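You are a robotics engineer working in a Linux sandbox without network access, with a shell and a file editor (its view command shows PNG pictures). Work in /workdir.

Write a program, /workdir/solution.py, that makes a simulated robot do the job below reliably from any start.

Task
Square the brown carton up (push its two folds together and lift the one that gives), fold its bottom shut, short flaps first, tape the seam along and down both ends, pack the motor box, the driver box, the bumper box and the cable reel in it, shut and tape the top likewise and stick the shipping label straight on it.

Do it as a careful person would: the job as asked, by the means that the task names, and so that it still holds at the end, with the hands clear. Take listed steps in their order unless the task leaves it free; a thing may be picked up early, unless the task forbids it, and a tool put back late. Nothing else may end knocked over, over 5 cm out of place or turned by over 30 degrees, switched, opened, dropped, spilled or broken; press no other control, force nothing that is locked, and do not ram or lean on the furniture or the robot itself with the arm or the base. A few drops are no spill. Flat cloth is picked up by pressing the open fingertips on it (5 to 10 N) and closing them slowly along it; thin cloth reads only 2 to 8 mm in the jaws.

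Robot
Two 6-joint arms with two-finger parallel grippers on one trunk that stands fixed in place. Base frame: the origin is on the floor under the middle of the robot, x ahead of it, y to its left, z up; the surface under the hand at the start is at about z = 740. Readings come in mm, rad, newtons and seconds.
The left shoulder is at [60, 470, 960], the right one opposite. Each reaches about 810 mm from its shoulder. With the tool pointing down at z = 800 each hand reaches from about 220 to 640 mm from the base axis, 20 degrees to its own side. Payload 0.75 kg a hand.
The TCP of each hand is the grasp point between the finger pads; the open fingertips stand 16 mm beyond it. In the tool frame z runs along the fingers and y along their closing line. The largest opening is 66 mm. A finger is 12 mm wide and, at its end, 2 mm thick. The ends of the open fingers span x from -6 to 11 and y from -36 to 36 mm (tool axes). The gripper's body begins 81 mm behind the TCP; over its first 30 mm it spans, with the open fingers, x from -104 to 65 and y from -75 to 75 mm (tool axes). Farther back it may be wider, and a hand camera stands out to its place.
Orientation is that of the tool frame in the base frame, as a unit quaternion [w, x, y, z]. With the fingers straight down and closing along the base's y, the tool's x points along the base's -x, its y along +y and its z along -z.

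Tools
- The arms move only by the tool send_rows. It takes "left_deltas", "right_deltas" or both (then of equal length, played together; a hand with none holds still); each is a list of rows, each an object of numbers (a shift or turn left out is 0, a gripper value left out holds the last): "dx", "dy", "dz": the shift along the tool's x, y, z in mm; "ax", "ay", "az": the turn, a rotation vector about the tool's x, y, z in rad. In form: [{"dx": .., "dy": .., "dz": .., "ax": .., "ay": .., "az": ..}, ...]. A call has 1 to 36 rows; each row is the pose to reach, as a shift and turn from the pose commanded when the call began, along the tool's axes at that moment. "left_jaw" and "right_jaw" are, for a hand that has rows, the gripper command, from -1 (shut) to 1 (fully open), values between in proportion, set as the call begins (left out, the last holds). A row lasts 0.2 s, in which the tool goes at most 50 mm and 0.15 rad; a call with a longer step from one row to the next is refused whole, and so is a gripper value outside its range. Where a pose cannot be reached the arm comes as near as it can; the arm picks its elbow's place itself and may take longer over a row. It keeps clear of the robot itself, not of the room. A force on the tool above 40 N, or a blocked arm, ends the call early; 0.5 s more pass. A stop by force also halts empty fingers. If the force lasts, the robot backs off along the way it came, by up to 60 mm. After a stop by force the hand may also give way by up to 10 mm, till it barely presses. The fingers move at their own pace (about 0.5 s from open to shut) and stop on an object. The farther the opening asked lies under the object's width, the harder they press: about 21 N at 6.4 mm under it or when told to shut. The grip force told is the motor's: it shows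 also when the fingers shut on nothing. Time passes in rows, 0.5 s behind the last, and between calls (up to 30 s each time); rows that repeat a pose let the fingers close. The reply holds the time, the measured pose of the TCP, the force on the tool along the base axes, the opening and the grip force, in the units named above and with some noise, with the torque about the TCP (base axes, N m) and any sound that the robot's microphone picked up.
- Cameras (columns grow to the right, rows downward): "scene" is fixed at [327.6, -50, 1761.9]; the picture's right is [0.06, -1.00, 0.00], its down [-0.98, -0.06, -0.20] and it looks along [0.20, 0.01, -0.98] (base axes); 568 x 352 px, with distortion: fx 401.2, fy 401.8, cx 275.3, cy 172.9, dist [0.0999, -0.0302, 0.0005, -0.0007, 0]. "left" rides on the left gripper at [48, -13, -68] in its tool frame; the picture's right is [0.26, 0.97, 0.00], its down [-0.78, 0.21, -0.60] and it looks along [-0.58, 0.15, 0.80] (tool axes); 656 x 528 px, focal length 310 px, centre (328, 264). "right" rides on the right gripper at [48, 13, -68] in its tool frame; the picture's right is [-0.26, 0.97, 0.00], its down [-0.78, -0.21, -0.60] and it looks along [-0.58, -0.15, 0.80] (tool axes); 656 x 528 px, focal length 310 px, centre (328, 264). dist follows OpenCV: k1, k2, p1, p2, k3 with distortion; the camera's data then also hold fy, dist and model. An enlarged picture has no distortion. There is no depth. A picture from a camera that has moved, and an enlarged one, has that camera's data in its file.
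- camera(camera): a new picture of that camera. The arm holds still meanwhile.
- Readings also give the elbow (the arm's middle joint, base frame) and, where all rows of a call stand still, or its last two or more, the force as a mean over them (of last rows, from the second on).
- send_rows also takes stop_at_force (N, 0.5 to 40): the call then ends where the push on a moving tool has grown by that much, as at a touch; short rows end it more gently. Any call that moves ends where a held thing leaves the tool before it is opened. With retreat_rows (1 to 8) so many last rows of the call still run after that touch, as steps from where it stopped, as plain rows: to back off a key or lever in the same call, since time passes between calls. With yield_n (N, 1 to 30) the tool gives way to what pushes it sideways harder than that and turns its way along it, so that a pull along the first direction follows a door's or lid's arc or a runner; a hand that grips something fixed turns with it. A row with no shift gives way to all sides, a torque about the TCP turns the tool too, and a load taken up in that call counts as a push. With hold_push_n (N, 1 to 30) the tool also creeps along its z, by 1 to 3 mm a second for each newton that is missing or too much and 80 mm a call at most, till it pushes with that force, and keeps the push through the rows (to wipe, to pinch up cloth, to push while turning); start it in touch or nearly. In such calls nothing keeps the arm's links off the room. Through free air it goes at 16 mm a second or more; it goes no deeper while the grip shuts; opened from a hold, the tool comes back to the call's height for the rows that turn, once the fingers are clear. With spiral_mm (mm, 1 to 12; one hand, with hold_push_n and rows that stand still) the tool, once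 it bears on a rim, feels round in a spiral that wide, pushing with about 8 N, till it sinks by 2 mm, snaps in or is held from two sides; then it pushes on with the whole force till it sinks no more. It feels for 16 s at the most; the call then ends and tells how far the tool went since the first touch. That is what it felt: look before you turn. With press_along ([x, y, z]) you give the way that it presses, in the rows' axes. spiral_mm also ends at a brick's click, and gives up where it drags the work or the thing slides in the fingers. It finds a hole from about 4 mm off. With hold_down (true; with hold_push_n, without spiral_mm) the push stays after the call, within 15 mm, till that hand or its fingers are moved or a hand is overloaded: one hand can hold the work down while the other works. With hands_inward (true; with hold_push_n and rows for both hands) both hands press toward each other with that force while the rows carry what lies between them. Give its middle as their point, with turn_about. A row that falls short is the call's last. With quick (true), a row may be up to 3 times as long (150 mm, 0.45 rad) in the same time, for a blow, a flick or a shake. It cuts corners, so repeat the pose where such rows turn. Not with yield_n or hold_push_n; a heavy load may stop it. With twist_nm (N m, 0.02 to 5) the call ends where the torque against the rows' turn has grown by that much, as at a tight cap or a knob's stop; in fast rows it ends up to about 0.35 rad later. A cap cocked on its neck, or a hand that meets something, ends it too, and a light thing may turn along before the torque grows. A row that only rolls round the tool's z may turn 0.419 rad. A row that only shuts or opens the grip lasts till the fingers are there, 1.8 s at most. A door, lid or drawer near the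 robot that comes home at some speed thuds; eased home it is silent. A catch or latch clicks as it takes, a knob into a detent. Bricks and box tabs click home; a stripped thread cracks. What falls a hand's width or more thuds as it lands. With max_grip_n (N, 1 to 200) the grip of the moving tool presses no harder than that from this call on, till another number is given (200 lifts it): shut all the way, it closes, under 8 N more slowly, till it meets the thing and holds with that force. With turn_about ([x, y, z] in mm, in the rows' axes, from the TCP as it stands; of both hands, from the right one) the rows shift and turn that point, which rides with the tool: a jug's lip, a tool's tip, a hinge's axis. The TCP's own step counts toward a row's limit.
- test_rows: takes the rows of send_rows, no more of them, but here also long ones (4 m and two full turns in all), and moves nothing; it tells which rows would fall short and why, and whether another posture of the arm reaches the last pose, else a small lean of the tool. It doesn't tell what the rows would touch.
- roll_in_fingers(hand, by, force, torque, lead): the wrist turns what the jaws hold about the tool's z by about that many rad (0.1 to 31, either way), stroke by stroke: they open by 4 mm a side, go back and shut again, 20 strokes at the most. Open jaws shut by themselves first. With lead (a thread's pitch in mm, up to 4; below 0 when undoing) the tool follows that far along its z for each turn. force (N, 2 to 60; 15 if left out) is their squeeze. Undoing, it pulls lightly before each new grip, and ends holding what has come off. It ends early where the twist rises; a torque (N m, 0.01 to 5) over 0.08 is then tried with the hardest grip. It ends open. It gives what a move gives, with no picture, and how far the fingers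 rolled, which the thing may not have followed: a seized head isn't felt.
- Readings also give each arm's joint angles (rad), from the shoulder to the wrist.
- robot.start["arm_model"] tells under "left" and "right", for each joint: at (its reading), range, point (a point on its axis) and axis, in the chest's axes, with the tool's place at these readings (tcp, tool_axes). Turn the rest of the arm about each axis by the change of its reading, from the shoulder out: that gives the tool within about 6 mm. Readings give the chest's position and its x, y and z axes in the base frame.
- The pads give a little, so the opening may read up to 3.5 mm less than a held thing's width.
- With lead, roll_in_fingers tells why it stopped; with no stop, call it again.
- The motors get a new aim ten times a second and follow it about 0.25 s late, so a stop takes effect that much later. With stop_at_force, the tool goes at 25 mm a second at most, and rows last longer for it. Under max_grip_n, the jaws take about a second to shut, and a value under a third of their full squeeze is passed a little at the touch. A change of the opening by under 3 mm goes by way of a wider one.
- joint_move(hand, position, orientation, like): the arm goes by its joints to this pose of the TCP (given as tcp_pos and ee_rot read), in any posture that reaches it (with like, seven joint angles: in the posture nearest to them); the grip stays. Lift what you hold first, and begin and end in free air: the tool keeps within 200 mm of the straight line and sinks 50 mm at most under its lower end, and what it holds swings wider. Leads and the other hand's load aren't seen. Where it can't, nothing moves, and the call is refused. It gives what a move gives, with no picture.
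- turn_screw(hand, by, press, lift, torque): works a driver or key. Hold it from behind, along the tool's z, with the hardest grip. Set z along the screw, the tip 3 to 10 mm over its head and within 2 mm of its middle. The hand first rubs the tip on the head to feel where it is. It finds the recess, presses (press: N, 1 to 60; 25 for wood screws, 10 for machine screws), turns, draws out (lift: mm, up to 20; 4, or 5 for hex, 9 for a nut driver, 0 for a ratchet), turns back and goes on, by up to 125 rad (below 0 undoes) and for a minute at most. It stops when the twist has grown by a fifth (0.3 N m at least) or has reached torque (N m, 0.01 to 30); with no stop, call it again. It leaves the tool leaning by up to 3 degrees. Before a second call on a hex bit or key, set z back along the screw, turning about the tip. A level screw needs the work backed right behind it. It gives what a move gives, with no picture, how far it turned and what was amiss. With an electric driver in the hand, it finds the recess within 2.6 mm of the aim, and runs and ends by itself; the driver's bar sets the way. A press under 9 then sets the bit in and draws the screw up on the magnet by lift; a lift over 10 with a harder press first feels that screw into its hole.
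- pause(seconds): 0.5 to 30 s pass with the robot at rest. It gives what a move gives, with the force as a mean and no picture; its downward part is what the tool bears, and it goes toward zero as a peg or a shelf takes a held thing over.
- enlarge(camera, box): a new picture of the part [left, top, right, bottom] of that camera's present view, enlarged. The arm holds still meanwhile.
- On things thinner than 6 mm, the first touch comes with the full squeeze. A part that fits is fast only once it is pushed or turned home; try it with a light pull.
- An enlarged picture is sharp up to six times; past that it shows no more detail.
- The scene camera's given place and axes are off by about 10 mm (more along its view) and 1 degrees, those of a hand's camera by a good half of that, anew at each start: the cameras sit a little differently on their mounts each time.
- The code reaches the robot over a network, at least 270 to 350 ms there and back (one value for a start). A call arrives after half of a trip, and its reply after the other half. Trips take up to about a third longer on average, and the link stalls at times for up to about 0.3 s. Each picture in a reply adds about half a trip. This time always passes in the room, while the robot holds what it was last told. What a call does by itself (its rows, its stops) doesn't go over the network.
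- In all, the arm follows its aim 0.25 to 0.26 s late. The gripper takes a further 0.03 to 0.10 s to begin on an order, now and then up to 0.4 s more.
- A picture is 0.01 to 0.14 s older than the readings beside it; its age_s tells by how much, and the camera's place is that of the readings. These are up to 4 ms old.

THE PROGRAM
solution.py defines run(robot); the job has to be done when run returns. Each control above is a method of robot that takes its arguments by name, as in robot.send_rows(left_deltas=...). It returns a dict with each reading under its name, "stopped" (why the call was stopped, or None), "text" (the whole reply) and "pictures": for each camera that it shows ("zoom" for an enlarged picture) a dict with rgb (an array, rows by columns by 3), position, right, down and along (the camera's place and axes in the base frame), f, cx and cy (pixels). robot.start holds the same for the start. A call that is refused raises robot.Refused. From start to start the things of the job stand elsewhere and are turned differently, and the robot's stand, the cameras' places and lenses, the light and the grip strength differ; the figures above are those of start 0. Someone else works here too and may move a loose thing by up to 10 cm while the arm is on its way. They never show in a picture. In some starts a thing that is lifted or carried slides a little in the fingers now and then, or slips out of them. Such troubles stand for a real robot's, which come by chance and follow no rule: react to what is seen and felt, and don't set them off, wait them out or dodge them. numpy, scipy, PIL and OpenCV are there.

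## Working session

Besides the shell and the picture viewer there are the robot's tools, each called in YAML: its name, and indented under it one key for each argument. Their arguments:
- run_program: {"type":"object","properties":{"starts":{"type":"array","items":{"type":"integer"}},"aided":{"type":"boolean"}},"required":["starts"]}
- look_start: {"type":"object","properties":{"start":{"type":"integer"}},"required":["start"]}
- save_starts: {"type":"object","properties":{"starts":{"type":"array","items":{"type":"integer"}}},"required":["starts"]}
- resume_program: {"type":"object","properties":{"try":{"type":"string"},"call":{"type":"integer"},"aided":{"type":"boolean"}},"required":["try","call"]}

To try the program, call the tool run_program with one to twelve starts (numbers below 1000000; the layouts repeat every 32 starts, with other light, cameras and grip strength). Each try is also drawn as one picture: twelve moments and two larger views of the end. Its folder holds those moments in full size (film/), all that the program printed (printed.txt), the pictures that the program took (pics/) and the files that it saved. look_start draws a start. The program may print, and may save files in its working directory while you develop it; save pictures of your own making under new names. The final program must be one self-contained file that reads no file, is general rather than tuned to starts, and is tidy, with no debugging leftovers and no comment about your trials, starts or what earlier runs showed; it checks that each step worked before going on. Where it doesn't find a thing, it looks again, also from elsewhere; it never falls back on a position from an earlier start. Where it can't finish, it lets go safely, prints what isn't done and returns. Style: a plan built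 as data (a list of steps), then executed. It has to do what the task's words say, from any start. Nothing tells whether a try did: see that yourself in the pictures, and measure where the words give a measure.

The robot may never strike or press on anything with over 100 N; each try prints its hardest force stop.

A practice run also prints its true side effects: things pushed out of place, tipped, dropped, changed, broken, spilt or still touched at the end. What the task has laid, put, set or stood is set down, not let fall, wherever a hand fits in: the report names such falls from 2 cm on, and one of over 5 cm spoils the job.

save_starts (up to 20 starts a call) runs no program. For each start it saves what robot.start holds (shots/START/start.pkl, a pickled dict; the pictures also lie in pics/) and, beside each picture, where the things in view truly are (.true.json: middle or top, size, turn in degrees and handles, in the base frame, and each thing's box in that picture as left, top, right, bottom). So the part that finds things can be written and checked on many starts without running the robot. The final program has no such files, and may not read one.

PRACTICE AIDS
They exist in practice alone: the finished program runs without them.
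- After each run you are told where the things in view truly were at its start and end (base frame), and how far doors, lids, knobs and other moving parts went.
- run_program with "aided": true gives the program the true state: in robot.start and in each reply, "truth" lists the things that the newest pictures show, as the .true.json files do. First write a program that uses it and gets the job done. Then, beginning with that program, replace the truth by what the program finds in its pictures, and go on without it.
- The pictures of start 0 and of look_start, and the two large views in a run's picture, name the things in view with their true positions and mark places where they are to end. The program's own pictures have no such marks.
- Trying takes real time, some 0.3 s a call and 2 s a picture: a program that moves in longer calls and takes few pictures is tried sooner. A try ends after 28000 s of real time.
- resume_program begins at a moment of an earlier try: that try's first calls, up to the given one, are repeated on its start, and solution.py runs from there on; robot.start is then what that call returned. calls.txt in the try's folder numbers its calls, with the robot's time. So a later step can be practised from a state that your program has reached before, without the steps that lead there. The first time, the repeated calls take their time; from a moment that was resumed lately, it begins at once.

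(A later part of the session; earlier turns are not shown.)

```bash
cd /workdir && cat src/f_bench.py src/g_poses.py src/i_plan.py
```

```text
# ---------------------------------------------------------------- the bench

PLATFORM = block((-200, 185), (-800, 800), (0, 843))  # the robot's own, with the distance that its arms keep from it
TABLE_TOP = block((0, 1200), (-1200, 1200), (0, TABLE))


def brighter_half(tones):
    return np.median(tones[tones[:, 2] > np.percentile(tones[:, 2], 40)], 0)


def resting(arm):
    return pose((250, 580 * arm.side, 1080), attitude())


class Bench:
    """The table and the things on it as last seen, and the robot that looks and moves among them."""

    def __init__(self, rig):
        self.rig, self.arms = rig, rig.arms
        self.carton = Thing('brown carton', 'brown orange', carton_shape, [2] + [0] * 8, 0, range(-90, 90, 5))
        self.carton.place = self.carton.place @ lying(2)
        self.leaflet = Thing('leaflet', 'white brown orange', leaflet_shape, [120], 0, range(-24, 25, 3))
        self.feeder = Thing('label feeder', 'white dark', feeder_shape, (), 75.5, range(-60, 61, 6))
        self.gun = Thing('tape gun', 'red orange', gun_shape, (), 29, range(-180, 180, 6))
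        self.label = Thing('shipping label', 'white dark', label_shape)
        self.goods = {good.name: good for good in (Thing('bumper box', 'blue', box_shape, (66, 46, 32), 16),
                                                   Thing('driver box', 'pink', box_shape, (72, 48, 22), 11),
                                                   Thing('motor box', 'white', box_shape, (52, 48, 38), 19),
                                                   Thing('cable reel', 'white green', reel_shape, (54, 54, 34), 17, [0]))}
        self.things = []  # those that stand on the table
        self.table = None  # its lowest and its highest x and y
        self.spots = {}  # where the carton is to be for each kind of work
        self.homes = {}  # where each thing was taken from
        self.rips = Counter()  # how often tape was heard to unwind on each end wall

    def solids(self, *left_out):
        left_out += tuple(arm.thing for arm in self.arms.values())
        return [solid for thing in self.things if thing not in left_out for solid in thing.solids()]

    def footing(self, points):
        """How far these points are inside the table's edges."""
        return min(np.min(points[..., :2] - self.table[0]), np.min(self.table[1] - points[..., :2]))

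    def ease(self, hand, targets, width, solids):
        """The least room, in mm, that an arm has at these poses."""
        arm = self.arms[hand]
        margin = min(map(arm.margin, targets))
        return margin if margin < 0 else min(margin, clearance(arm.swept(targets, width), [*solids, PLATFORM]))

    def route(self, hand, target, solids):
        """A way to the target that rises as far as it must to clear the solids."""
        arm, ways = self.arms[hand], []
        for level in range(900, 1300, 35):
            ends = [arm.solve(arm.aloft(end, level), q) for end, q in ((arm.goal, arm.q_goal), (target, arm.solve(target)))]
            poses = arm.sweep(*np.clip(ends, Q_MIN + 0.03, Q_MAX - 0.03))
            room = clearance(arm.swept(poses, OPEN), solids)
            ways.append((min(room, 25) + level / 200 * (1 if room < 0 else -1), poses + [target]))
            if room > 25:
                break
        return max(ways, key=lambda way: way[0])[1]

    def go(self, **options):
        """Take left= and right= through free air to their poses."""
        hands = [hand for hand in HANDS if hand in options]
        expect(all(self.arms[hand].margin(options[hand]) > -40 for hand in hands), 'the work is out of reach')
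        solids = [PLATFORM, TABLE_TOP, *self.solids()]
        solids += [solid for hand, arm in self.arms.items() if hand not in hands for solid in arm.solids(arm.q_goal)]
        options.update({hand: self.route(hand, options[hand], solids) for hand in hands})
        self.rig.move(speed=200, turn=35, **options)
        for hand in hands:
            if self.arms[hand].adrift or np.abs(self.rig.q(hand) - self.arms[hand].q_goal).max() > 0.06:
                self.rig.anchor(hand)

    def park(self, *hands):
        self.go(**{hand: resting(self.arms[hand]) for hand in hands or HANDS})

    def find_table(self, view):
        """Its sides are taken near the robot, where the floor is behind them. Returns bare points in its middle."""
        self.rig.table_tones['scene'] = brighter_half(view.tones_at(grid((330, -560), (720, 300), 8, TABLE).reshape(-1, 3)))
        points = grid((150, -950), (1000, 950), 5, TABLE)
        bare = np.uint8(sample(self.rig.develop(view).coloured('table'), view.pixels(points), 0) > 0.5)
        bare = points[cv2.erode(bare, np.ones((11, 11), np.uint8)) > 0]
        front = bare[:, 0].min()
        right, left = zip(*(bare[bare[:, 0] <= front + depth, 1][[0, -1]] for depth in (60, 200)))
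        self.table = vec(front - 25, min(right) - 25), vec(front + 650, min(left) + 25)
        return bare[(bare[:, 0] < 600) & (np.abs(bare[:, 1] + 130) < 380)]

    def close_up(self, thing, rim=70):
        return self.rig.close_up(np.vstack([corners(solid) for solid in thing.solids()]), rim)

    def recognise(self, thing, view, radius, yaws, states):
        """Give the thing the likeliest of these states (place, form; the expected one first), fitted to the picture.

        Tells how sure that is.
        """
        others, fits = self.solids(thing), []
        bend = 3 * (np.ptp([form for _, form in states], axis=0) > 0)
        for (rank, (thing.place, thing.form)), sought in itertools.product(enumerate(states), (False, True)):
            higher = [solid for solid in others if corners(solid)[:, 2].max() > thing.middle[2]]
            if sought:
                spot(view, thing, radius, yaws, higher, self.table)
            support = refine(thing, [view], form_spread=bend, rounds=COARSE if sought else NEAR_BY, others=others)
            doubt = 0.04 * (rank > 0) + 0.35 * (spot(view, thing, 0, [0], higher, self.table) < 0.2)
            fits.append((support - doubt, thing.place, thing.form))
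        support, thing.place, thing.form = max(fits, key=lambda fit: fit[0])
        return support

    def glances(self, thing):
        """Pictures to seek a thing in: of its last place, of the whole table with the arms away, and from the hands."""
        yield self.close_up(thing), 130
        self.park()
        spot(self.rig.view('scene'), thing, 800, thing.yaws, self.solids(thing), self.table)
        yield self.close_up(thing), 800
        for y in (thing.middle[1], 200, -200):
            hand = HANDS[int(y < 0)]
            self.go(**{hand: self.arms[hand].looking((380, y, 1080), (450, y, TABLE))}, rest=1)
            view = self.rig.view(hand)
            self.park(hand)
            yield view, 400

    def find(self, thing, states=None):
        """Bring a thing's place up to date. Returns the picture that it was found in."""
        states = states or [(thing.place, thing.form)]
        thing.place, thing.form = states[0]
        for view, radius in self.glances(thing):
            if self.recognise(thing, view, radius, thing.yaws, states) > 0.5:
                return view
            thing.place, thing.form = states[0]
        raise Trouble(f'the {thing.name} is nowhere to be seen')

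    def confirm(self, thing, hand):
        """Make sure with the hand's own camera that a thing is where it should be, and see where exactly."""
        support = self.recognise(thing, self.rig.view(hand), 12, [0], [(thing.place, thing.form)])
        expect(support > 0.4, f'the {thing.name} is not where it should be')

    def glimpse(self):
        """The carton's place in one picture, taken with the hands at work; None if that does not show it."""
        carton, known = self.carton, self.carton.place
        support = self.recognise(carton, self.close_up(carton), 100, [0], [(known, carton.form)])
        seen, carton.place = carton.place, known
        return seen if support > 0.4 else None

    def approach(self, **options):
        """Go to the carton, and make sure that it has not been moved meanwhile."""
        self.go(**options)
        seen = self.glimpse()
        expect(seen is not None and near(seen, self.carton.place, 6, 3), 'the carton has been moved')

    def check_hold(self, hand):
        """Make sure that the hand still has its thing, and see how that sits in the fingers."""
        arm, view, tool = self.arms[hand], self.rig.view(hand), self.rig.where(hand)
        expect(not self.rig.lost(hand), f'the {arm.thing.name} has slipped out of the fingers')

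        def change(numbers):
            arm.thing.place = tool @ small_pose(numbers) @ inv(arm.grip)

        fits = []
        for rounds in (((12, False), *FINE), ((25, False), (12, False), *FINE), ((60, True), (30, True), *COARSE)):
            change(np.zeros(6))
            support, = adjust([(view, arm.thing)], change, (5, 1, 5, 0.02, 0.2, 0.02), rounds)
            fits.append((support, inv(arm.thing.place) @ tool))
        support, grip = max(fits, key=lambda fit: fit[0])
        if support > 0.5:
            arm.grip = grip
        return support


# ---------------------------------------------------------------- where the hands go on the carton

def flat_frame(carton):
    """On the table under the long wall that the carton lies on; its folds are at y = 110 and y = -260."""
    return carton.place @ inv(lying(carton.form[0]))


def top_frame(place):
    """Between the upper hinges of the long walls of a carton in this place; x runs away from the left arm."""
    return flat_pose(*place[:2, 3], place[2, 3] + 48, wrap(heading(place[:, 0]) + 60, 180) - 60)


def standing(spot, end):
    """The place of a carton that stands on a spot with its top (1) or its bottom (-1) up."""
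    return spot @ pose((0, 0, 50 if end > 0 else 124), np.diag([1, end, end]))


def pressing(arm, point):
    """Shut fingers on a point, leaning as far as the arm's reach asks. Only the very ends of the fingers have grip."""
    way = (point - arm.shoulder)[:2]
    return tip(point, attitude(heading(way), np.interp(norm(way), (480, 680), (0, 41)), heading(way)))


def dragging(arms, flat, height):
    return dict(left=pressing(arms['left'], apply(flat, (-60, 70, 11 + height))),
                right=pressing(arms['right'], apply(flat, (0, -190, 12 + height))))


def pinning(x, z):
    """Shut fingers over the lower long flap, which stands out from under the upper layer by 4 mm."""
    return tip((x, 55, z), attitude(0, 45, -90), (4, -1, TIP))


def lifting(y, z):
    """The lower one of the open fingers, as a ramp for the free fold."""
    return tip((-25, y, z), attitude(90, 25), (0, -OPEN / 2, TIP))


def swinging(walls):
    """The lifting finger with the walls at this angle: under the fold at first, later behind the wall."""
    if walls < 65:
        return lifting(-107 - 150 * cos(walls), max(3, 150 * sin(walls) - 6))
    below = np.interp(walls, (85, 115), (14, 29))
    radius = 150 - (below - 4 - 4 * cos(walls)) / sin(walls)
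    return lifting(-110 - radius * cos(walls) - 4 * sin(walls), 8 + 150 * sin(walls) - below)


def pinching(place):
    """On the bottom flap that is uppermost in the lying carton. At first it is bent up a little, for the wrist's sake."""
    bend = np.interp(-place[2, 2], (0, 0.2), (10, 0))
    return place @ pose((0, 77, -102), rot(X, bend)) @ tip(8 * Z, frame((sin(22), 0, cos(22)), y=-Y))


def tipping(start, spot):
    """The carton's places from where it lies or stands, rolling up over its edge, to standing bottom up on a spot."""
    first, yaw = np.degrees(np.arcsin(np.clip(-start[2, 2], -1, 1))), heading(start[:, 0])
    for t in np.linspace(0, 1, 26):
        angle, up = np.interp(t, (0, 0.6), (first, 90)), np.interp(t, (0.2, 0.35, 0.92, 1), (0, 20, 20, 0))
        x, y = between(start, spot, np.interp(t, (0.3 * sin(first), 0.6), (0, 1)))[:2, 3]
        turn = wrap(heading(spot[:, 0]) - yaw) * np.interp(t, (0.3, 0.92), (0, 1))
        yield pose((x, y, TABLE + 79 * cos(angle) + 124 * sin(angle) + up), rot(Z, yaw + turn) @ rot(X, 90 + angle))


def pivoting(axle, out, roll):
    """A corner of either hand's shut fingers on the end walls, where the axle's x passes through them."""
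    return dict(left=axle @ tip(-(114 + out) * X, rot(X, 33) @ attitude(0, 52) @ rot(Z, -16), (-2, 0, TIP)),
                right=axle @ tip((114 + out) * X, rot(X, 40) @ attitude(180, 54) @ rot(Z, -roll), (9, 0, TIP)))


def roofing(end, angle, up=0):
    """The inner one of the open fingers slanting over the edge of a short flap, so that it folds it by pressing down."""
    slant = np.interp(angle, (45, 90), (30, 0))
    face = max(angle, 24 + slant)
    inward, height = 76 * sin(angle) - 22 * sin(face) - 3 * cos(face), 76 * cos(angle) - 22 * cos(face) + 3 * sin(face)
    rotation = rot(X, 16) @ rot(Y, -end * slant) @ attitude(spin=90)
    return tip((end * (112 - inward), 18, height - 4 + up), rotation, (0, end * OPEN / 2, TIP))


def creasing(end, width, z):
    """The fingers astride an end wall and its folded flap."""
    return tip((end * (114 - width / 2), 18, z - 4), rot(X, 16) @ attitude(spin=90))


def folding(top, angle, out=0, up=0):
    """Either hand's shut fingers behind its long flap."""
    y, z = 77 + out - 60 * sin(angle) + 7 * cos(angle), up + 60 * cos(angle) + 4 * sin(angle)
    return dict(left=top @ tip((-40, y, z), attitude(-10, 38)), right=top @ tip((-40, -y, z), attitude(125, 50, 125)))


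SEAM_HOLD = tip((-75, 0, 4), attitude(0, 38))
FLAP_HOLD = tip((-30, 56, 2), attitude(-60, 47, -60))


def gun_grip(droop):
    """The tool's pose in the gun's frame. Once it is lifted, the gun droops in the fingers."""
    return pose((-76 + droop / 16, -26, -2 - max(droop, 0) / 9), attitude(0, 25 + droop, 180))


def taping(x, z, pitch, y=0):
    """The gun's place with its roller at this point; with a pitch of 0 it points straight down."""
    return pose((x, y, z), rot(Y, pitch) @ np.column_stack([-Z, X, -Y])) @ pose(-ROLLER)


LABEL_GRIP = tip((-42, 0, 0), frame(lean(0, 59), y=Z), (3.5, 0, TIP))


def label_spot(carton):
    return top_frame(carton.place) @ pose((0, -28, 2.5))


def dabbing(spot, stations):
    """Both open fingertips come down across the label at each of these stations along it."""
    return [spot @ tip((x, 0, z), attitude(180, 35), (-2.5, 0, TIP)) for x in stations for z in (12, 3, -6, -6, 12)]


def good_grip(good, tilt, depth):
    """The tool's pose in the frame of one of the goods, with the fingertips that far below its top."""
    return tip(good.form[2] / 2 * Z, attitude(0, tilt), (3.5, 0, TIP - depth / cos(tilt)))


def slot(y, z, up=0):
    """A place in the carton between its short flaps, or on the way down to it; x runs toward the nearer long wall."""
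    inward, slant = np.interp(up, (90, 140), (0, 20)), np.interp(z + up, (60, 200), (2, 14))
    return pose((0, y - inward * np.sign(y), z + up - 94), rot(Y, -slant) @ rot(Z, 90 * np.sign(y)))


# ---------------------------------------------------------------- where the carton goes on the table

# (hand, pose, width) to reach; points to be free; points to be on the table; further distances to be kept
Needs = namedtuple('Needs', 'poses points feet distances', defaults=[()])
FLAT_POINTS = cloud([block((-124, 124), (-260, 110), (0, 12))])


def listed(*pairs):
    return [(hand, target, 0) for pair in pairs for hand, target in pair.items()]


def needs_to_drag(bench, halfway):
    ends = flat_frame(bench.carton), bench.spots['square']
    ways = [between(halfway, end, t) for end in ends for t in (0.4, 0.8)] + [halfway]
    return Needs(listed(*(dragging(bench.arms, way, 0) for way in (*ends, halfway))),
                 np.vstack([apply(way, FLAT_POINTS) for way in ways]), apply(halfway, [(-60, 70, 0), (0, -190, 0)]))


def needs_to_square(bench, spot):
    poses = [('left', spot @ pinning(x, z), 0) for x, z in ((-114, 4), (-138, 0))]
    poses += [('right', spot @ target, OPEN) for target in (lifting(-275, 0), swinging(137))]
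    poses += [('right', backed(pinching(spot @ lying(90)), back), 33) for back in (0, 50)] + listed(dragging(bench.arms, spot, 0))
    leaning = block((-120, 120), (0, 150), (-4, 0), pose((0, 110, 4), rot(X, 43)))
    return Needs(poses, apply(spot, np.vstack([FLAT_POINTS, cloud([leaning])])),
                 apply(spot, [(-138, 55, 0), (-25, -275, 0), (-60, -110, 0)]))


def needs_to_turn(spot, *axles):
    poses = listed(*(pivoting(spot @ pose((0, y, z)), 15, roll) for y, z, roll in ((0, 84, 55), *axles)))
    solids = [block((-120, 120), (-140, 90), (0, 170), spot)]
    return Needs(poses, cloud(solids), corners(block((-90, 90), (-50, 50), (0, 0), spot)))


def needs_to_shut(bench, spot):
    needs = needs_to_turn(spot, (-24, 87, 72))
    for top in (top_frame(standing(spot, end)) for end in (-1, 1)):
        guns = [top @ taping(*place) for place in ((136, -45, 24), (-134, -48, -62), (-175, -40, -25))]
        needs.poses.extend([('left', top @ hold, 44) for hold in (SEAM_HOLD, FLAP_HOLD)]
                           + [('right', top @ roofing(end, 0, 20), OPEN) for end in (-1, 1)]
                           + [('right', top @ creasing(end, 60, -33), 60) for end in (-1, 1)]
                           + [('right', gun @ gun_grip(27), 22) for gun in guns]
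                           + listed(folding(top, 0, 20), folding(top, 90)))
    needs.poses.append(('right', backed(pinching(standing(spot, -1)), 40), 33))
    at_feeder = bench.arms['left'].swept([bench.feeder.place @ pose(-32 * X) @ LABEL_GRIP], 23)
    return needs._replace(points=np.vstack([needs.points, *(cloud(moved(gun, gun_shape())) for gun in guns)]),
                          distances=[clearance(at_feeder, [block((-114, 114), (-79, 79), (0, 100), spot)])])


def needs_to_pack(bench, spot):
    needs, top = needs_to_turn(spot, (-67, 150, 15), (24, 86, 15)), top_frame(standing(spot, 1))
    needs.poses.extend(('left', top @ slot(y, 30, up) @ pose(20 * Z, attitude(0, 25)), 56)
                       for y in (-35, 40) for up in (30, 175))
    return needs


WORK = dict(square=(needs_to_square, (450, -140, -20)), shut=(needs_to_shut, (420, -140, -42)),
            pack=(needs_to_pack, (390, -20, -60)))  # what each kind of work needs, and where the arms do it best


def hand_points(bench, needs):
    return np.vstack([bench.arms[hand].swept([target], width) for hand, target, width in needs.poses])


def margins(bench, needs):
    """The room, in mm, that is left for each of these needs among the things that stay where they are."""
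    hands = hand_points(bench, needs)
    points = np.vstack([needs.points, hands])
    return vec(*(clearance(points, thing.solids()) - 8 for thing in (bench.feeder, bench.leaflet, bench.gun)),
               clearance(hands, [PLATFORM]), bench.footing(needs.feet) - 5, *needs.distances,
               *(bench.arms[hand].margin(target) + 8 for hand, target, _ in needs.poses))


def best_spot(bench, needs, start):
    """Shift and turn a spot on the table for as long as that gives the work more room."""
    @lru_cache(None)
    def strain(x, y, turn):
        room = margins(bench, needs(bench, flat_pose(start[0] + x, start[1] + y, TABLE, start[2] + turn / 3)))
        return np.exp(-room / 8).sum() + norm((x, y, turn)) / 300

    shift = np.zeros(3)
    for step in (24, 12, 6):
        last = None
        while not np.array_equal(shift, last):
            last = shift
            shift = min(last + step * np.array(list(itertools.product((0, -1, 1), repeat=3))), key=lambda s: strain(*s))
    return flat_pose(start[0] + shift[0], start[1] + shift[1], TABLE, start[2] + shift[2] / 3)


# ---------------------------------------------------------------- the plan

BOTTOM, TOP = NEAR, FAR = -1, 1
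PLAN = [('find everything', survey),
        ('clear the way', clear_the_way),
        ('draw the flat carton into reach', drag_flat),
        ('square the carton up', square_up),
        ('stand it bottom up', stand_up),
        ('fold one short bottom flap', fold_short_flap, BOTTOM, FAR),
        ('fold the other short bottom flap', fold_short_flap, BOTTOM, NEAR),
        ('fold the long bottom flaps', fold_long_flaps, BOTTOM),
        ('take the tape gun', take_gun),
        ('tape the bottom', tape, BOTTOM),
        ('put the tape gun back', put_gun_back),
        ('turn the carton over', shift, 'pack', TOP),
        ('pack the motor box', pack, 'motor box', 40, 0),
        ('pack the bumper box', pack, 'bumper box', -33, 0),
        ('pack the driver box', pack, 'driver box', -31, 32),
        ('pack the cable reel', pack, 'cable reel', 40, 38),
        ('fold one short top flap', fold_short_flap, TOP, FAR),
        ('fold the other short top flap', fold_short_flap, TOP, NEAR),
        ('fold the long top flaps', fold_long_flaps, TOP),
        ('take the tape gun again', take_gun),
        ('tape the top', tape, TOP),
        ('put the tape gun back again', put_gun_back),
        ('take the label', take_label),
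        ('stick the label on', stick_label),
        ('take the hands away and look the carton over', look_over)]
ATTEMPTS = 5


def withdraw(bench):
    """Take both hands off the work, and put what they hold back where it came from."""
    rig = bench.rig
    for hand, arm in bench.arms.items():
        arm.contact = np.zeros(3)
        if rig.lost(hand):
            home = bench.homes[arm.thing.name]
            arm.thing.place = pose((*arm.goal[:2, 3], home[2, 3]), home[:3, :3])
            arm.hold(None)
        if arm.thing is None:
            rig.jaws(**{hand: rig.width(hand) + 25}, max_grip_n=200)
    rig.move(**{hand: raised(backed(arm.goal, 20), 25) for hand, arm in bench.arms.items()}, speed=60)
    for hand, arm in bench.arms.items():
        if arm.thing is bench.gun:
            put_gun_back(bench)
        elif arm.thing in bench.goods.values():
            set_down(bench, hand, bench.homes[arm.thing.name])
        bench.park(hand)


def attempt(bench, name, step, *arguments):
    try:
        step(bench, *arguments)
        return True
    except (Trouble, bench.rig.robot.Refused) as trouble:
        print(f'Could not {name}: {trouble}')
        return False


def run(robot):
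    bench = Bench(Rig(robot))
    for number, step in enumerate(PLAN):
        for _ in range(ATTEMPTS):
            if attempt(bench, *step):
                break
            attempt(bench, 'withdraw', withdraw) or attempt(bench, 'withdraw', withdraw)
        else:
            print('Not done: ' + '; '.join(name for name, *_ in PLAN[number:]))
            return
    print('Done.')
```

```bash
cd /workdir && cat src/e_rig.py src/c_arm.py src/a_core.py
```

```text
# ---------------------------------------------------------------- the robot

def jaw(width):
    return float(np.clip(2 * width / OPEN - 1, -1, 1))


class Rig:
    """The robot, spoken to in true poses."""

    def __init__(self, robot):
        self.robot, self.reading = robot, robot.start
        self.arms = {name: Arm(name) for name in HANDS}
        self.errors, self.scene_error = np.zeros(36), np.eye(4)
        self.table_tones = {}
        self.scene = View('scene', robot.start['pictures']['scene'], None, None)
        for name in HANDS:
            self.adopt(name)

    def call(self, tool, **arguments):
        reply = getattr(self.robot, tool)(**arguments)
        if 'left_tcp_pos' in reply:
            self.reading = reply
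        return reply

    def q(self, hand):
        return np.delete(self.reading[hand + '_joint angles'], 2)

    def where(self, hand):
        return self.arms[hand].true_pose(self.q(hand))

    def lag(self, hand):
        return (self.where(hand) - self.arms[hand].goal)[:3, 3]

    def width(self, hand):
        return self.reading[hand + '_width']

    def lost(self, hand):
        return self.arms[hand].weight > 0 and self.width(hand) < 12

    def adopt(self, hand):
        """Take the place that the arm has got to as its goal."""
        arm = self.arms[hand]
        arm.q_goal, arm.goal, arm.push = self.q(hand), self.where(hand), np.zeros(3)
        arm.sent, arm.adrift = arm.command(arm.q_goal, arm.push), True

    def anchor(self, hand):
        """Command the goal outright, so that the next rows start from a pose that is known."""
        arm = self.arms[hand]
        turn = np.roll(Rotation.from_matrix(arm.sent[:3, :3]).as_quat(), 1)
        self.call('joint_move', hand=hand, position=arm.sent[:3, 3].tolist(), orientation=turn.tolist(),
                  like=np.insert(arm.q_goal, 2, 0).tolist())
        arm.adrift = False

    def move(self, speed=160, turn=32, rest=0, push=None, **options):
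        """Take left= and right= through their poses in step; push= gives the forces to end with."""
        paths = {hand: options.pop(hand) for hand in HANDS if hand in options}
        paths = {hand: path if isinstance(path, list) else [path] for hand, path in paths.items()}
        legs = max(map(len, paths.values()))
        paths = {hand: [self.arms[hand].goal] + path + path[-1:] * (legs - len(path)) for hand, path in paths.items()}
        rows = []
        for leg in range(legs):
            size = max(np.max(np.divide(gap(*path[leg:leg + 2]), (speed, turn))) for path in paths.values())
            count = max(1, int(np.ceil(size / 0.2 - 1e-6)))
            rows += [{hand: between(*path[leg:leg + 2], (i + 1) / count) for hand, path in paths.items()}
                     for i in range(count)]
        forces = {hand: np.linspace(self.arms[hand].push, (push or {}).get(hand, np.zeros(3)), min(len(rows), 4) + 1)[1:]
                  for hand in paths}
        rows += rows[-1:] * rest
        first = 0
        while first < len(rows):
            for hand in paths:
                arm = self.arms[hand]
                origin, deltas = inv(arm.sent), []
                for i in range(first, min(first + 36, len(rows))):
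                    arm.goal, arm.push = rows[i][hand], forces[hand][min(i, len(forces[hand]) - 1)]
                    wanted = arm.command(arm.solve(arm.goal, arm.q_goal), arm.push)
                    arm.sent = between(arm.sent, wanted, 1 / max(1, *np.divide(gap(arm.sent, wanted), (49, 8.4))))
                    step = origin @ arm.sent
                    values = [*step[:3, 3], *Rotation.from_matrix(step[:3, :3]).as_rotvec()]
                    deltas.append(dict(zip(('dx', 'dy', 'dz', 'ax', 'ay', 'az'), map(float, values))))
                options[hand + '_deltas'] = deltas
            reply = self.call('send_rows', **options)
            stopped = reply['stopped']
            for hand in paths:
                self.arms[hand].adrift |= f'{hand} hand out of reach' in reply['text']
            if stopped:
                for hand in paths:
                    self.adopt(hand)
                expect('held thing' in stopped and not any(map(self.lost, paths)), f'a move was stopped: {stopped}')
            first += max(1, int(re.search(r'\d+|$', stopped).group() or 36)) if stopped else 36

    def jaws(self, rest=2, **options):
        """Set the openings of left= and right=, in mm."""
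        for hand in HANDS:
            if hand in options:
                options[hand + '_jaw'] = jaw(options[hand])
                options[hand] = self.arms[hand].goal
        self.move(rest=rest, push={hand: arm.push for hand, arm in self.arms.items()}, **options)

    def set_errors(self, errors):
        self.errors, self.scene_error = errors, small_pose(errors[30:])
        for arm, own in zip(self.arms.values(), errors[:30].reshape(2, 15)):
            arm.q_error, arm.base_error, arm.mount = own[:6], own[6:9], arm.told_mount @ small_pose(own[9:])
            arm.goal = arm.true_pose(arm.q_goal)

    def camera_place(self, view):
        if view.camera == 'scene':
            return view.told @ self.scene_error
        arm = self.arms[view.camera]
        return arm.true_pose(view.q[view.camera]) @ arm.mount

    def develop(self, view):
        """Work out where a picture was taken, what colours it shows and what the robot hides in it."""
        view.place = self.camera_place(view)
        if view.camera in self.table_tones:
            view.sort_colours(self.table_tones[view.camera])
            parts = []
            for hand, arm in self.arms.items():
                parts += [apply(arm.true_pose(view.q[hand]), finger) for finger in fingers(view.widths[hand])]
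                parts += [corners(solid) for solid in arm.solids(view.q[hand]) if hand != view.camera]
            view.mask_out(parts)
        return view

    def view(self, camera, box=None):
        if box is None:
            picture = self.call('camera', camera=camera)['pictures'][camera]
        else:
            picture = self.call('enlarge', camera=camera, box=[int(v) for v in box])['pictures']['zoom']
        return self.develop(View(camera, picture, {hand: self.q(hand) for hand in HANDS},
                                 {hand: self.width(hand) for hand in HANDS}))

    def close_up(self, points, rim):
        """An enlarged scene picture that shows these points and about rim mm around them."""
        self.scene.place = self.camera_place(self.scene)
        pixels, whole = self.scene.pixels(points), vec(*self.scene.shape[::-1])
        size = whole * np.clip(np.max((np.ptp(pixels, axis=0) + 0.8 * rim) / whole), 1 / 6, 1)
        corner = np.clip((pixels.min(0) + pixels.max(0) - size) / 2, 0, whole - size)
        return self.view('scene', [*corner, *(corner + size)])

# ---------------------------------------------------------------- the arms

HANDS = ('left', 'right')
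UPPER_ARM, FOREARM, HAND_LENGTH = 305.9, 300.0, 199.8
ELBOW_CRANK = np.arctan2(60, 300)
WRIST_TO_TOOL = np.array([[0, 0, 1.0], [0, 1, 0], [-1, 0, 0]])
Q_MIN = vec(-3.054, -1.815, 0.035, -3.054, -1.833, -3.054)
Q_MAX = vec(3.054, 1.222, 3.107, 3.054, 2.199, 3.054)
STIFFNESS = vec(80, 250, 210, 80, 45, 11) * 1000  # N mm per rad
TIP = 16.0  # how far the fingertips stand beyond the TCP
OPEN = 66.0


def lean(azimuth, tilt):
    """A direction that is tilted from straight down toward an azimuth."""
    return vec(cos(azimuth) * sin(tilt), sin(azimuth) * sin(tilt), -cos(tilt))


def attitude(azimuth=0, tilt=0, spin=0):
    """The fingers straight down, spun about the vertical, then tilted toward an azimuth."""
    return rot(vec(sin(azimuth), -cos(azimuth), 0), tilt) @ rot(Z, spin) @ frame(-Z, y=Y)


def tip(point, rotation, spot=(0, 0, TIP)):
    """The tool pose that has a spot of the fingers, by default their very end, at this point."""
    return pose(point, rotation) @ pose(-vec(*spot))


@lru_cache
def fingers(width):
    """Points on the edges of either finger, in the tool frame."""
    return [np.array([(3.5 + x * breadth, side * (width / 2 + y * depth), z)
                      for z, breadth, depth in ((TIP, 6, 2), (-7, 14, 12), (-30, 22, 22), (-52, 30, 32), (-70, 30, 32))
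                      for x in (-1, 1) for y in (0, 1)]) for side in (1, -1)]


class Arm:
    """Kinematics of one arm, with the errors of its joints' zeros, its sag and its friction."""

    def __init__(self, name):
        self.name = name
        self.side = 1 if name == 'left' else -1
        self.shoulder = vec(60, 470 * self.side, 960)
        self.q_error, self.base_error = np.zeros(6), np.zeros(3)
        sight = frame(vec(-0.58, 0.15 * self.side, 0.80), x=vec(0.26 * self.side, 0.97, 0))
        self.mount = self.told_mount = pose((48, -13 * self.side, -68), sight)
        self.body = [block((-20, 20), (-76, 76), (-96, -70)), block((-45, 26), (-32, 32), (-220, -96)),
                     block((36, 65), vec(-14, 14) - 13 * self.side, (-94, -68)), block((-112, -45), (-22, 22), (-140, -97))]
        self.body_points = cloud(self.body)
        self.hold(None)
        self.goal = self.q_goal = self.sent = None  # pose wanted, readings wanted, pose last commanded
        self.rub = np.zeros(6)  # the way that each joint last moved
        self.push = np.zeros(3)
        self.contact = np.zeros(3)  # where in the tool frame a push acts
        self.adrift = False  # the pose last commanded is known only roughly

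    def hold(self, thing, grip=np.eye(4), weight=0):
        """Note what the hand holds, the tool's pose in that thing's frame, and how many newtons of it the hand bears."""
        self.thing, self.grip, self.weight = thing, grip, weight

    def chain(self, q):
        """Tool pose, joint axes and points on them, as the robot reckons them from its readings."""
        s = -self.side
        waist = rz(s * q[0])
        elbow = self.shoulder + waist @ ry(q[1] + ELBOW_CRANK)[:, 2] * UPPER_ARM
        fore = waist @ ry(q[1] + q[2] - np.pi / 2)
        wrist = elbow + fore[:, 0] * FOREARM
        rolled = fore @ rx(s * q[3])
        hand = rolled @ ry(q[4]) @ rx(s * q[5])
        axes = np.array([s * Z, waist[:, 1], waist[:, 1], s * fore[:, 0], rolled[:, 1], s * hand[:, 0]])
        points = np.array([self.shoulder, self.shoulder, elbow, wrist, wrist, wrist])
        return pose(wrist + hand[:, 0] * HAND_LENGTH, hand @ WRIST_TO_TOOL), axes, points

    def true_pose(self, q):
        return pose(self.base_error) @ self.chain(q + self.q_error)[0]

    def swept(self, targets, width):
        """Points all over the hand, and what it holds, at these poses."""
        held = [cloud(moved(inv(self.grip), self.thing.shape(*self.thing.form)))] if self.thing else []
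        points = np.vstack([self.body_points, *fingers(width), *((f[4:] + f[:-4]) / 2 for f in fingers(width)), *held])
        return np.vstack([apply(target, points) for target in targets])

    def solids(self, q):
        """The hand without its fingers, the forearm and the upper arm."""
        tool, _, points = self.chain(q + self.q_error)
        links = [block((-32, 32), (-32, 32), (-20, norm(b - a) + 20), pose(a, frame(b - a, x=Z + X / 100)))
                 for a, b in (points[2:4], points[1:3])]
        return moved(pose(self.base_error), moved(tool, self.body) + links)

    def wrist(self, target):
        return target[:3, 3] - target[:3, 2] * HAND_LENGTH - self.base_error - self.shoulder

    def postures(self, target):
        """Joint readings at which the tool truly has this pose, as far as the arm reaches: wrist bent down, then up."""
        s, wrist = -self.side, self.wrist(target)
        reach = np.clip(norm(wrist), 100, UPPER_ARM + FOREARM - 2)
        waist = np.arctan2(wrist[1], wrist[0])
        q1 = (np.arctan2(np.hypot(*wrist[:2]), wrist[2]) - ELBOW_CRANK
              - np.arccos((UPPER_ARM ** 2 + reach ** 2 - FOREARM ** 2) / (2 * UPPER_ARM * reach)))
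        q2 = ELBOW_CRANK + np.arccos((reach ** 2 - UPPER_ARM ** 2 - FOREARM ** 2) / (2 * UPPER_ARM * FOREARM))
        rest = (rz(waist) @ ry(q1 + q2 - np.pi / 2)).T @ target[:3, :3] @ WRIST_TO_TOOL.T
        bend = np.arccos(np.clip(rest[0, 0], -1, 1))
        return [vec(s * waist, q1, q2, s * np.arctan2(k * rest[1, 0], -k * rest[2, 0]), k * bend,
                    s * np.arctan2(k * rest[0, 1], k * rest[0, 2])) - self.q_error for k in (1, -1)]

    def solve(self, target, near=None):
        options = self.postures(target)
        if near is None:
            return options[int(abs(options[0][3]) > 2.85)]
        return min(options, key=lambda q: np.abs(q - near).sum())

    def margin(self, target):
        """Roughly how many mm a pose is from full stretch, from a joint's end and from a straight wrist."""
        slack = UPPER_ARM + FOREARM - 12 - norm(self.wrist(target))
        q = self.postures(target)[0]
        ends = np.minimum(q - Q_MIN, Q_MAX - q) - vec(0.05, 0.03, 0.03, 0.1, 0.1, 0.05)
        return min(slack, 150 * ends.min(), 100 * (abs(q[4]) - 0.15))

    def aloft(self, target, level):
        """The pose with its wrist raised to a level, and drawn in as far as it has to be."""
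        wrist = self.wrist(target)
        rise = max(0, level - self.shoulder[2] - wrist[2])
        span = np.sqrt(max(norm(wrist), 580) ** 2 - (wrist[2] + rise) ** 2)
        return pose((*wrist[:2] * min(0, span / norm(wrist[:2]) - 1), rise)) @ target

    def sweep(self, first, last):
        """Poses, one row apart, that lead from one posture to another with all joints turning evenly."""
        count = 1 + int(np.abs(last - first).max() / 0.2)
        while True:
            poses = [self.true_pose(q) for q in np.linspace(first, last, count + 1)]
            excess = max(np.max(np.divide(gap(a, b), (40, 7))) for a, b in zip(poses, poses[1:]))
            if excess <= 1:
                return poses
            count = int(count * excess) + 1

    def looking(self, eye, target, spin=0):
        """The pose that has the hand's camera at eye, with the target in the part of its picture that is free."""
        free = self.mount[:3, 2] - 0.35 * self.mount[:3, 1]
        rotation = frame(np.subtract(target, eye), x=-vec(cos(spin), sin(spin), 0)) @ frame(free, x=X).T
        return tip(eye, rotation, self.mount[:3, 3])

    def command(self, q, push):
        """The pose to command so that the joints come to q and the tool exerts this force."""
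        self.rub = np.clip(self.rub + (q - self.q_goal) / 0.004, -1, 1)
        self.q_goal = q
        tool, axes, points = self.chain(q)
        upper, fore, along, across = (axes @ np.cross(v, -Z) for v in (
            unit(points[2] - points[1]), unit(points[3] - points[2]), tool[:3, 2], tool[:3, 0]))
        sag = (vec(0, 17, 0, 0, 0, 0) * upper + vec(0, 12.3, 9.9, 0, 0, 0) * fore
               + vec(0, 3, 3.6, 10.5, 6.8, 0) * along + vec(0, -1.3, 1.5, -1.6, -2.5, 0) * across) / 1000
        sag -= self.weight * np.cross(axes, (tool @ inv(self.grip))[:3, 3] - points)[:, 2] / STIFFNESS
        effort = np.cross(axes, apply(tool, self.contact) - points) @ push / STIFFNESS - sag
        friction = vec(4.6, 3.6, 6.3, 5, 3.8, 7.4) / 1000 + vec(0, 0.48, 0.45, 0, 0, 0) * np.abs(effort)
        return self.chain(q + effort + friction * self.rub)[0]


import itertools
import re
from collections import Counter, namedtuple
from copy import copy
from functools import lru_cache

import cv2
import numpy as np
from scipy.spatial.transform import Rotation

# ---------------------------------------------------------------- geometry (mm; angles in degrees unless named q)

X, Y, Z = np.eye(3)
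inv, norm = np.linalg.inv, np.linalg.norm


def vec(*values):
    return np.array(values, float)


def unit(v):
    return np.asarray(v, float) / norm(v)


def sin(degrees):
    return np.sin(np.radians(degrees))


def cos(degrees):
    return np.cos(np.radians(degrees))


def heading(v):
    return np.degrees(np.arctan2(v[1], v[0]))


def wrap(degrees, period=360):
    return (degrees + period / 2) % period - period / 2


def rot(axis, degrees):
    return Rotation.from_rotvec(unit(axis) * np.radians(degrees)).as_matrix()


def frame(z, x=None, y=None):
    """Rotation with this z axis, and with its x or y axis as near as can be to the one given."""
    z = unit(z)
    x = np.cross(y, z) if x is None else x - z * np.dot(x, z)
    return np.column_stack([unit(x), np.cross(z, unit(x)), z])


def pose(position=(0, 0, 0), rotation=np.eye(3)):
    matrix = np.eye(4)
    matrix[:3, :3], matrix[:3, 3] = rotation, position
    return matrix


def flat_pose(x, y, z, yaw):
    return pose((x, y, z), rot(Z, yaw))


def small_pose(six):
    return pose(six[:3], Rotation.from_rotvec(six[3:]).as_matrix())


def apply(matrix, points):
    return np.asarray(points, float) @ matrix[:3, :3].T + matrix[:3, 3]


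def raised(matrix, height):
    return pose(height * Z) @ matrix


def backed(matrix, distance):
    return matrix @ pose(-distance * Z)


def between(a, b, t):
    turn = Rotation.from_matrix(a[:3, :3].T @ b[:3, :3]).as_rotvec()
    return pose((1 - t) * a[:3, 3] + t * b[:3, 3], a[:3, :3] @ Rotation.from_rotvec(t * turn).as_matrix())


def gap(a, b):
    """Distance and angle between two poses."""
    cosine = (np.trace(a[:3, :3].T @ b[:3, :3]) - 1) / 2
    return norm(a[:3, 3] - b[:3, 3]), np.degrees(np.arccos(np.clip(cosine, -1, 1)))


def near(a, b, distance, angle):
    return np.all(np.less(gap(a, b), (distance, angle)))


def rx(q):
    c, s = np.cos(q), np.sin(q)
    return np.array([[1, 0, 0], [0, c, -s], [0, s, c]])


def ry(q):
    c, s = np.cos(q), np.sin(q)
    return np.array([[c, 0, s], [0, 1, 0], [-s, 0, c]])


def rz(q):
    c, s = np.cos(q), np.sin(q)
    return np.array([[c, -s, 0], [s, c, 0], [0, 0, 1]])


class Trouble(Exception):
    """A step did not go as it should."""


def expect(condition, complaint):
    if not condition:
        raise Trouble(complaint)
```

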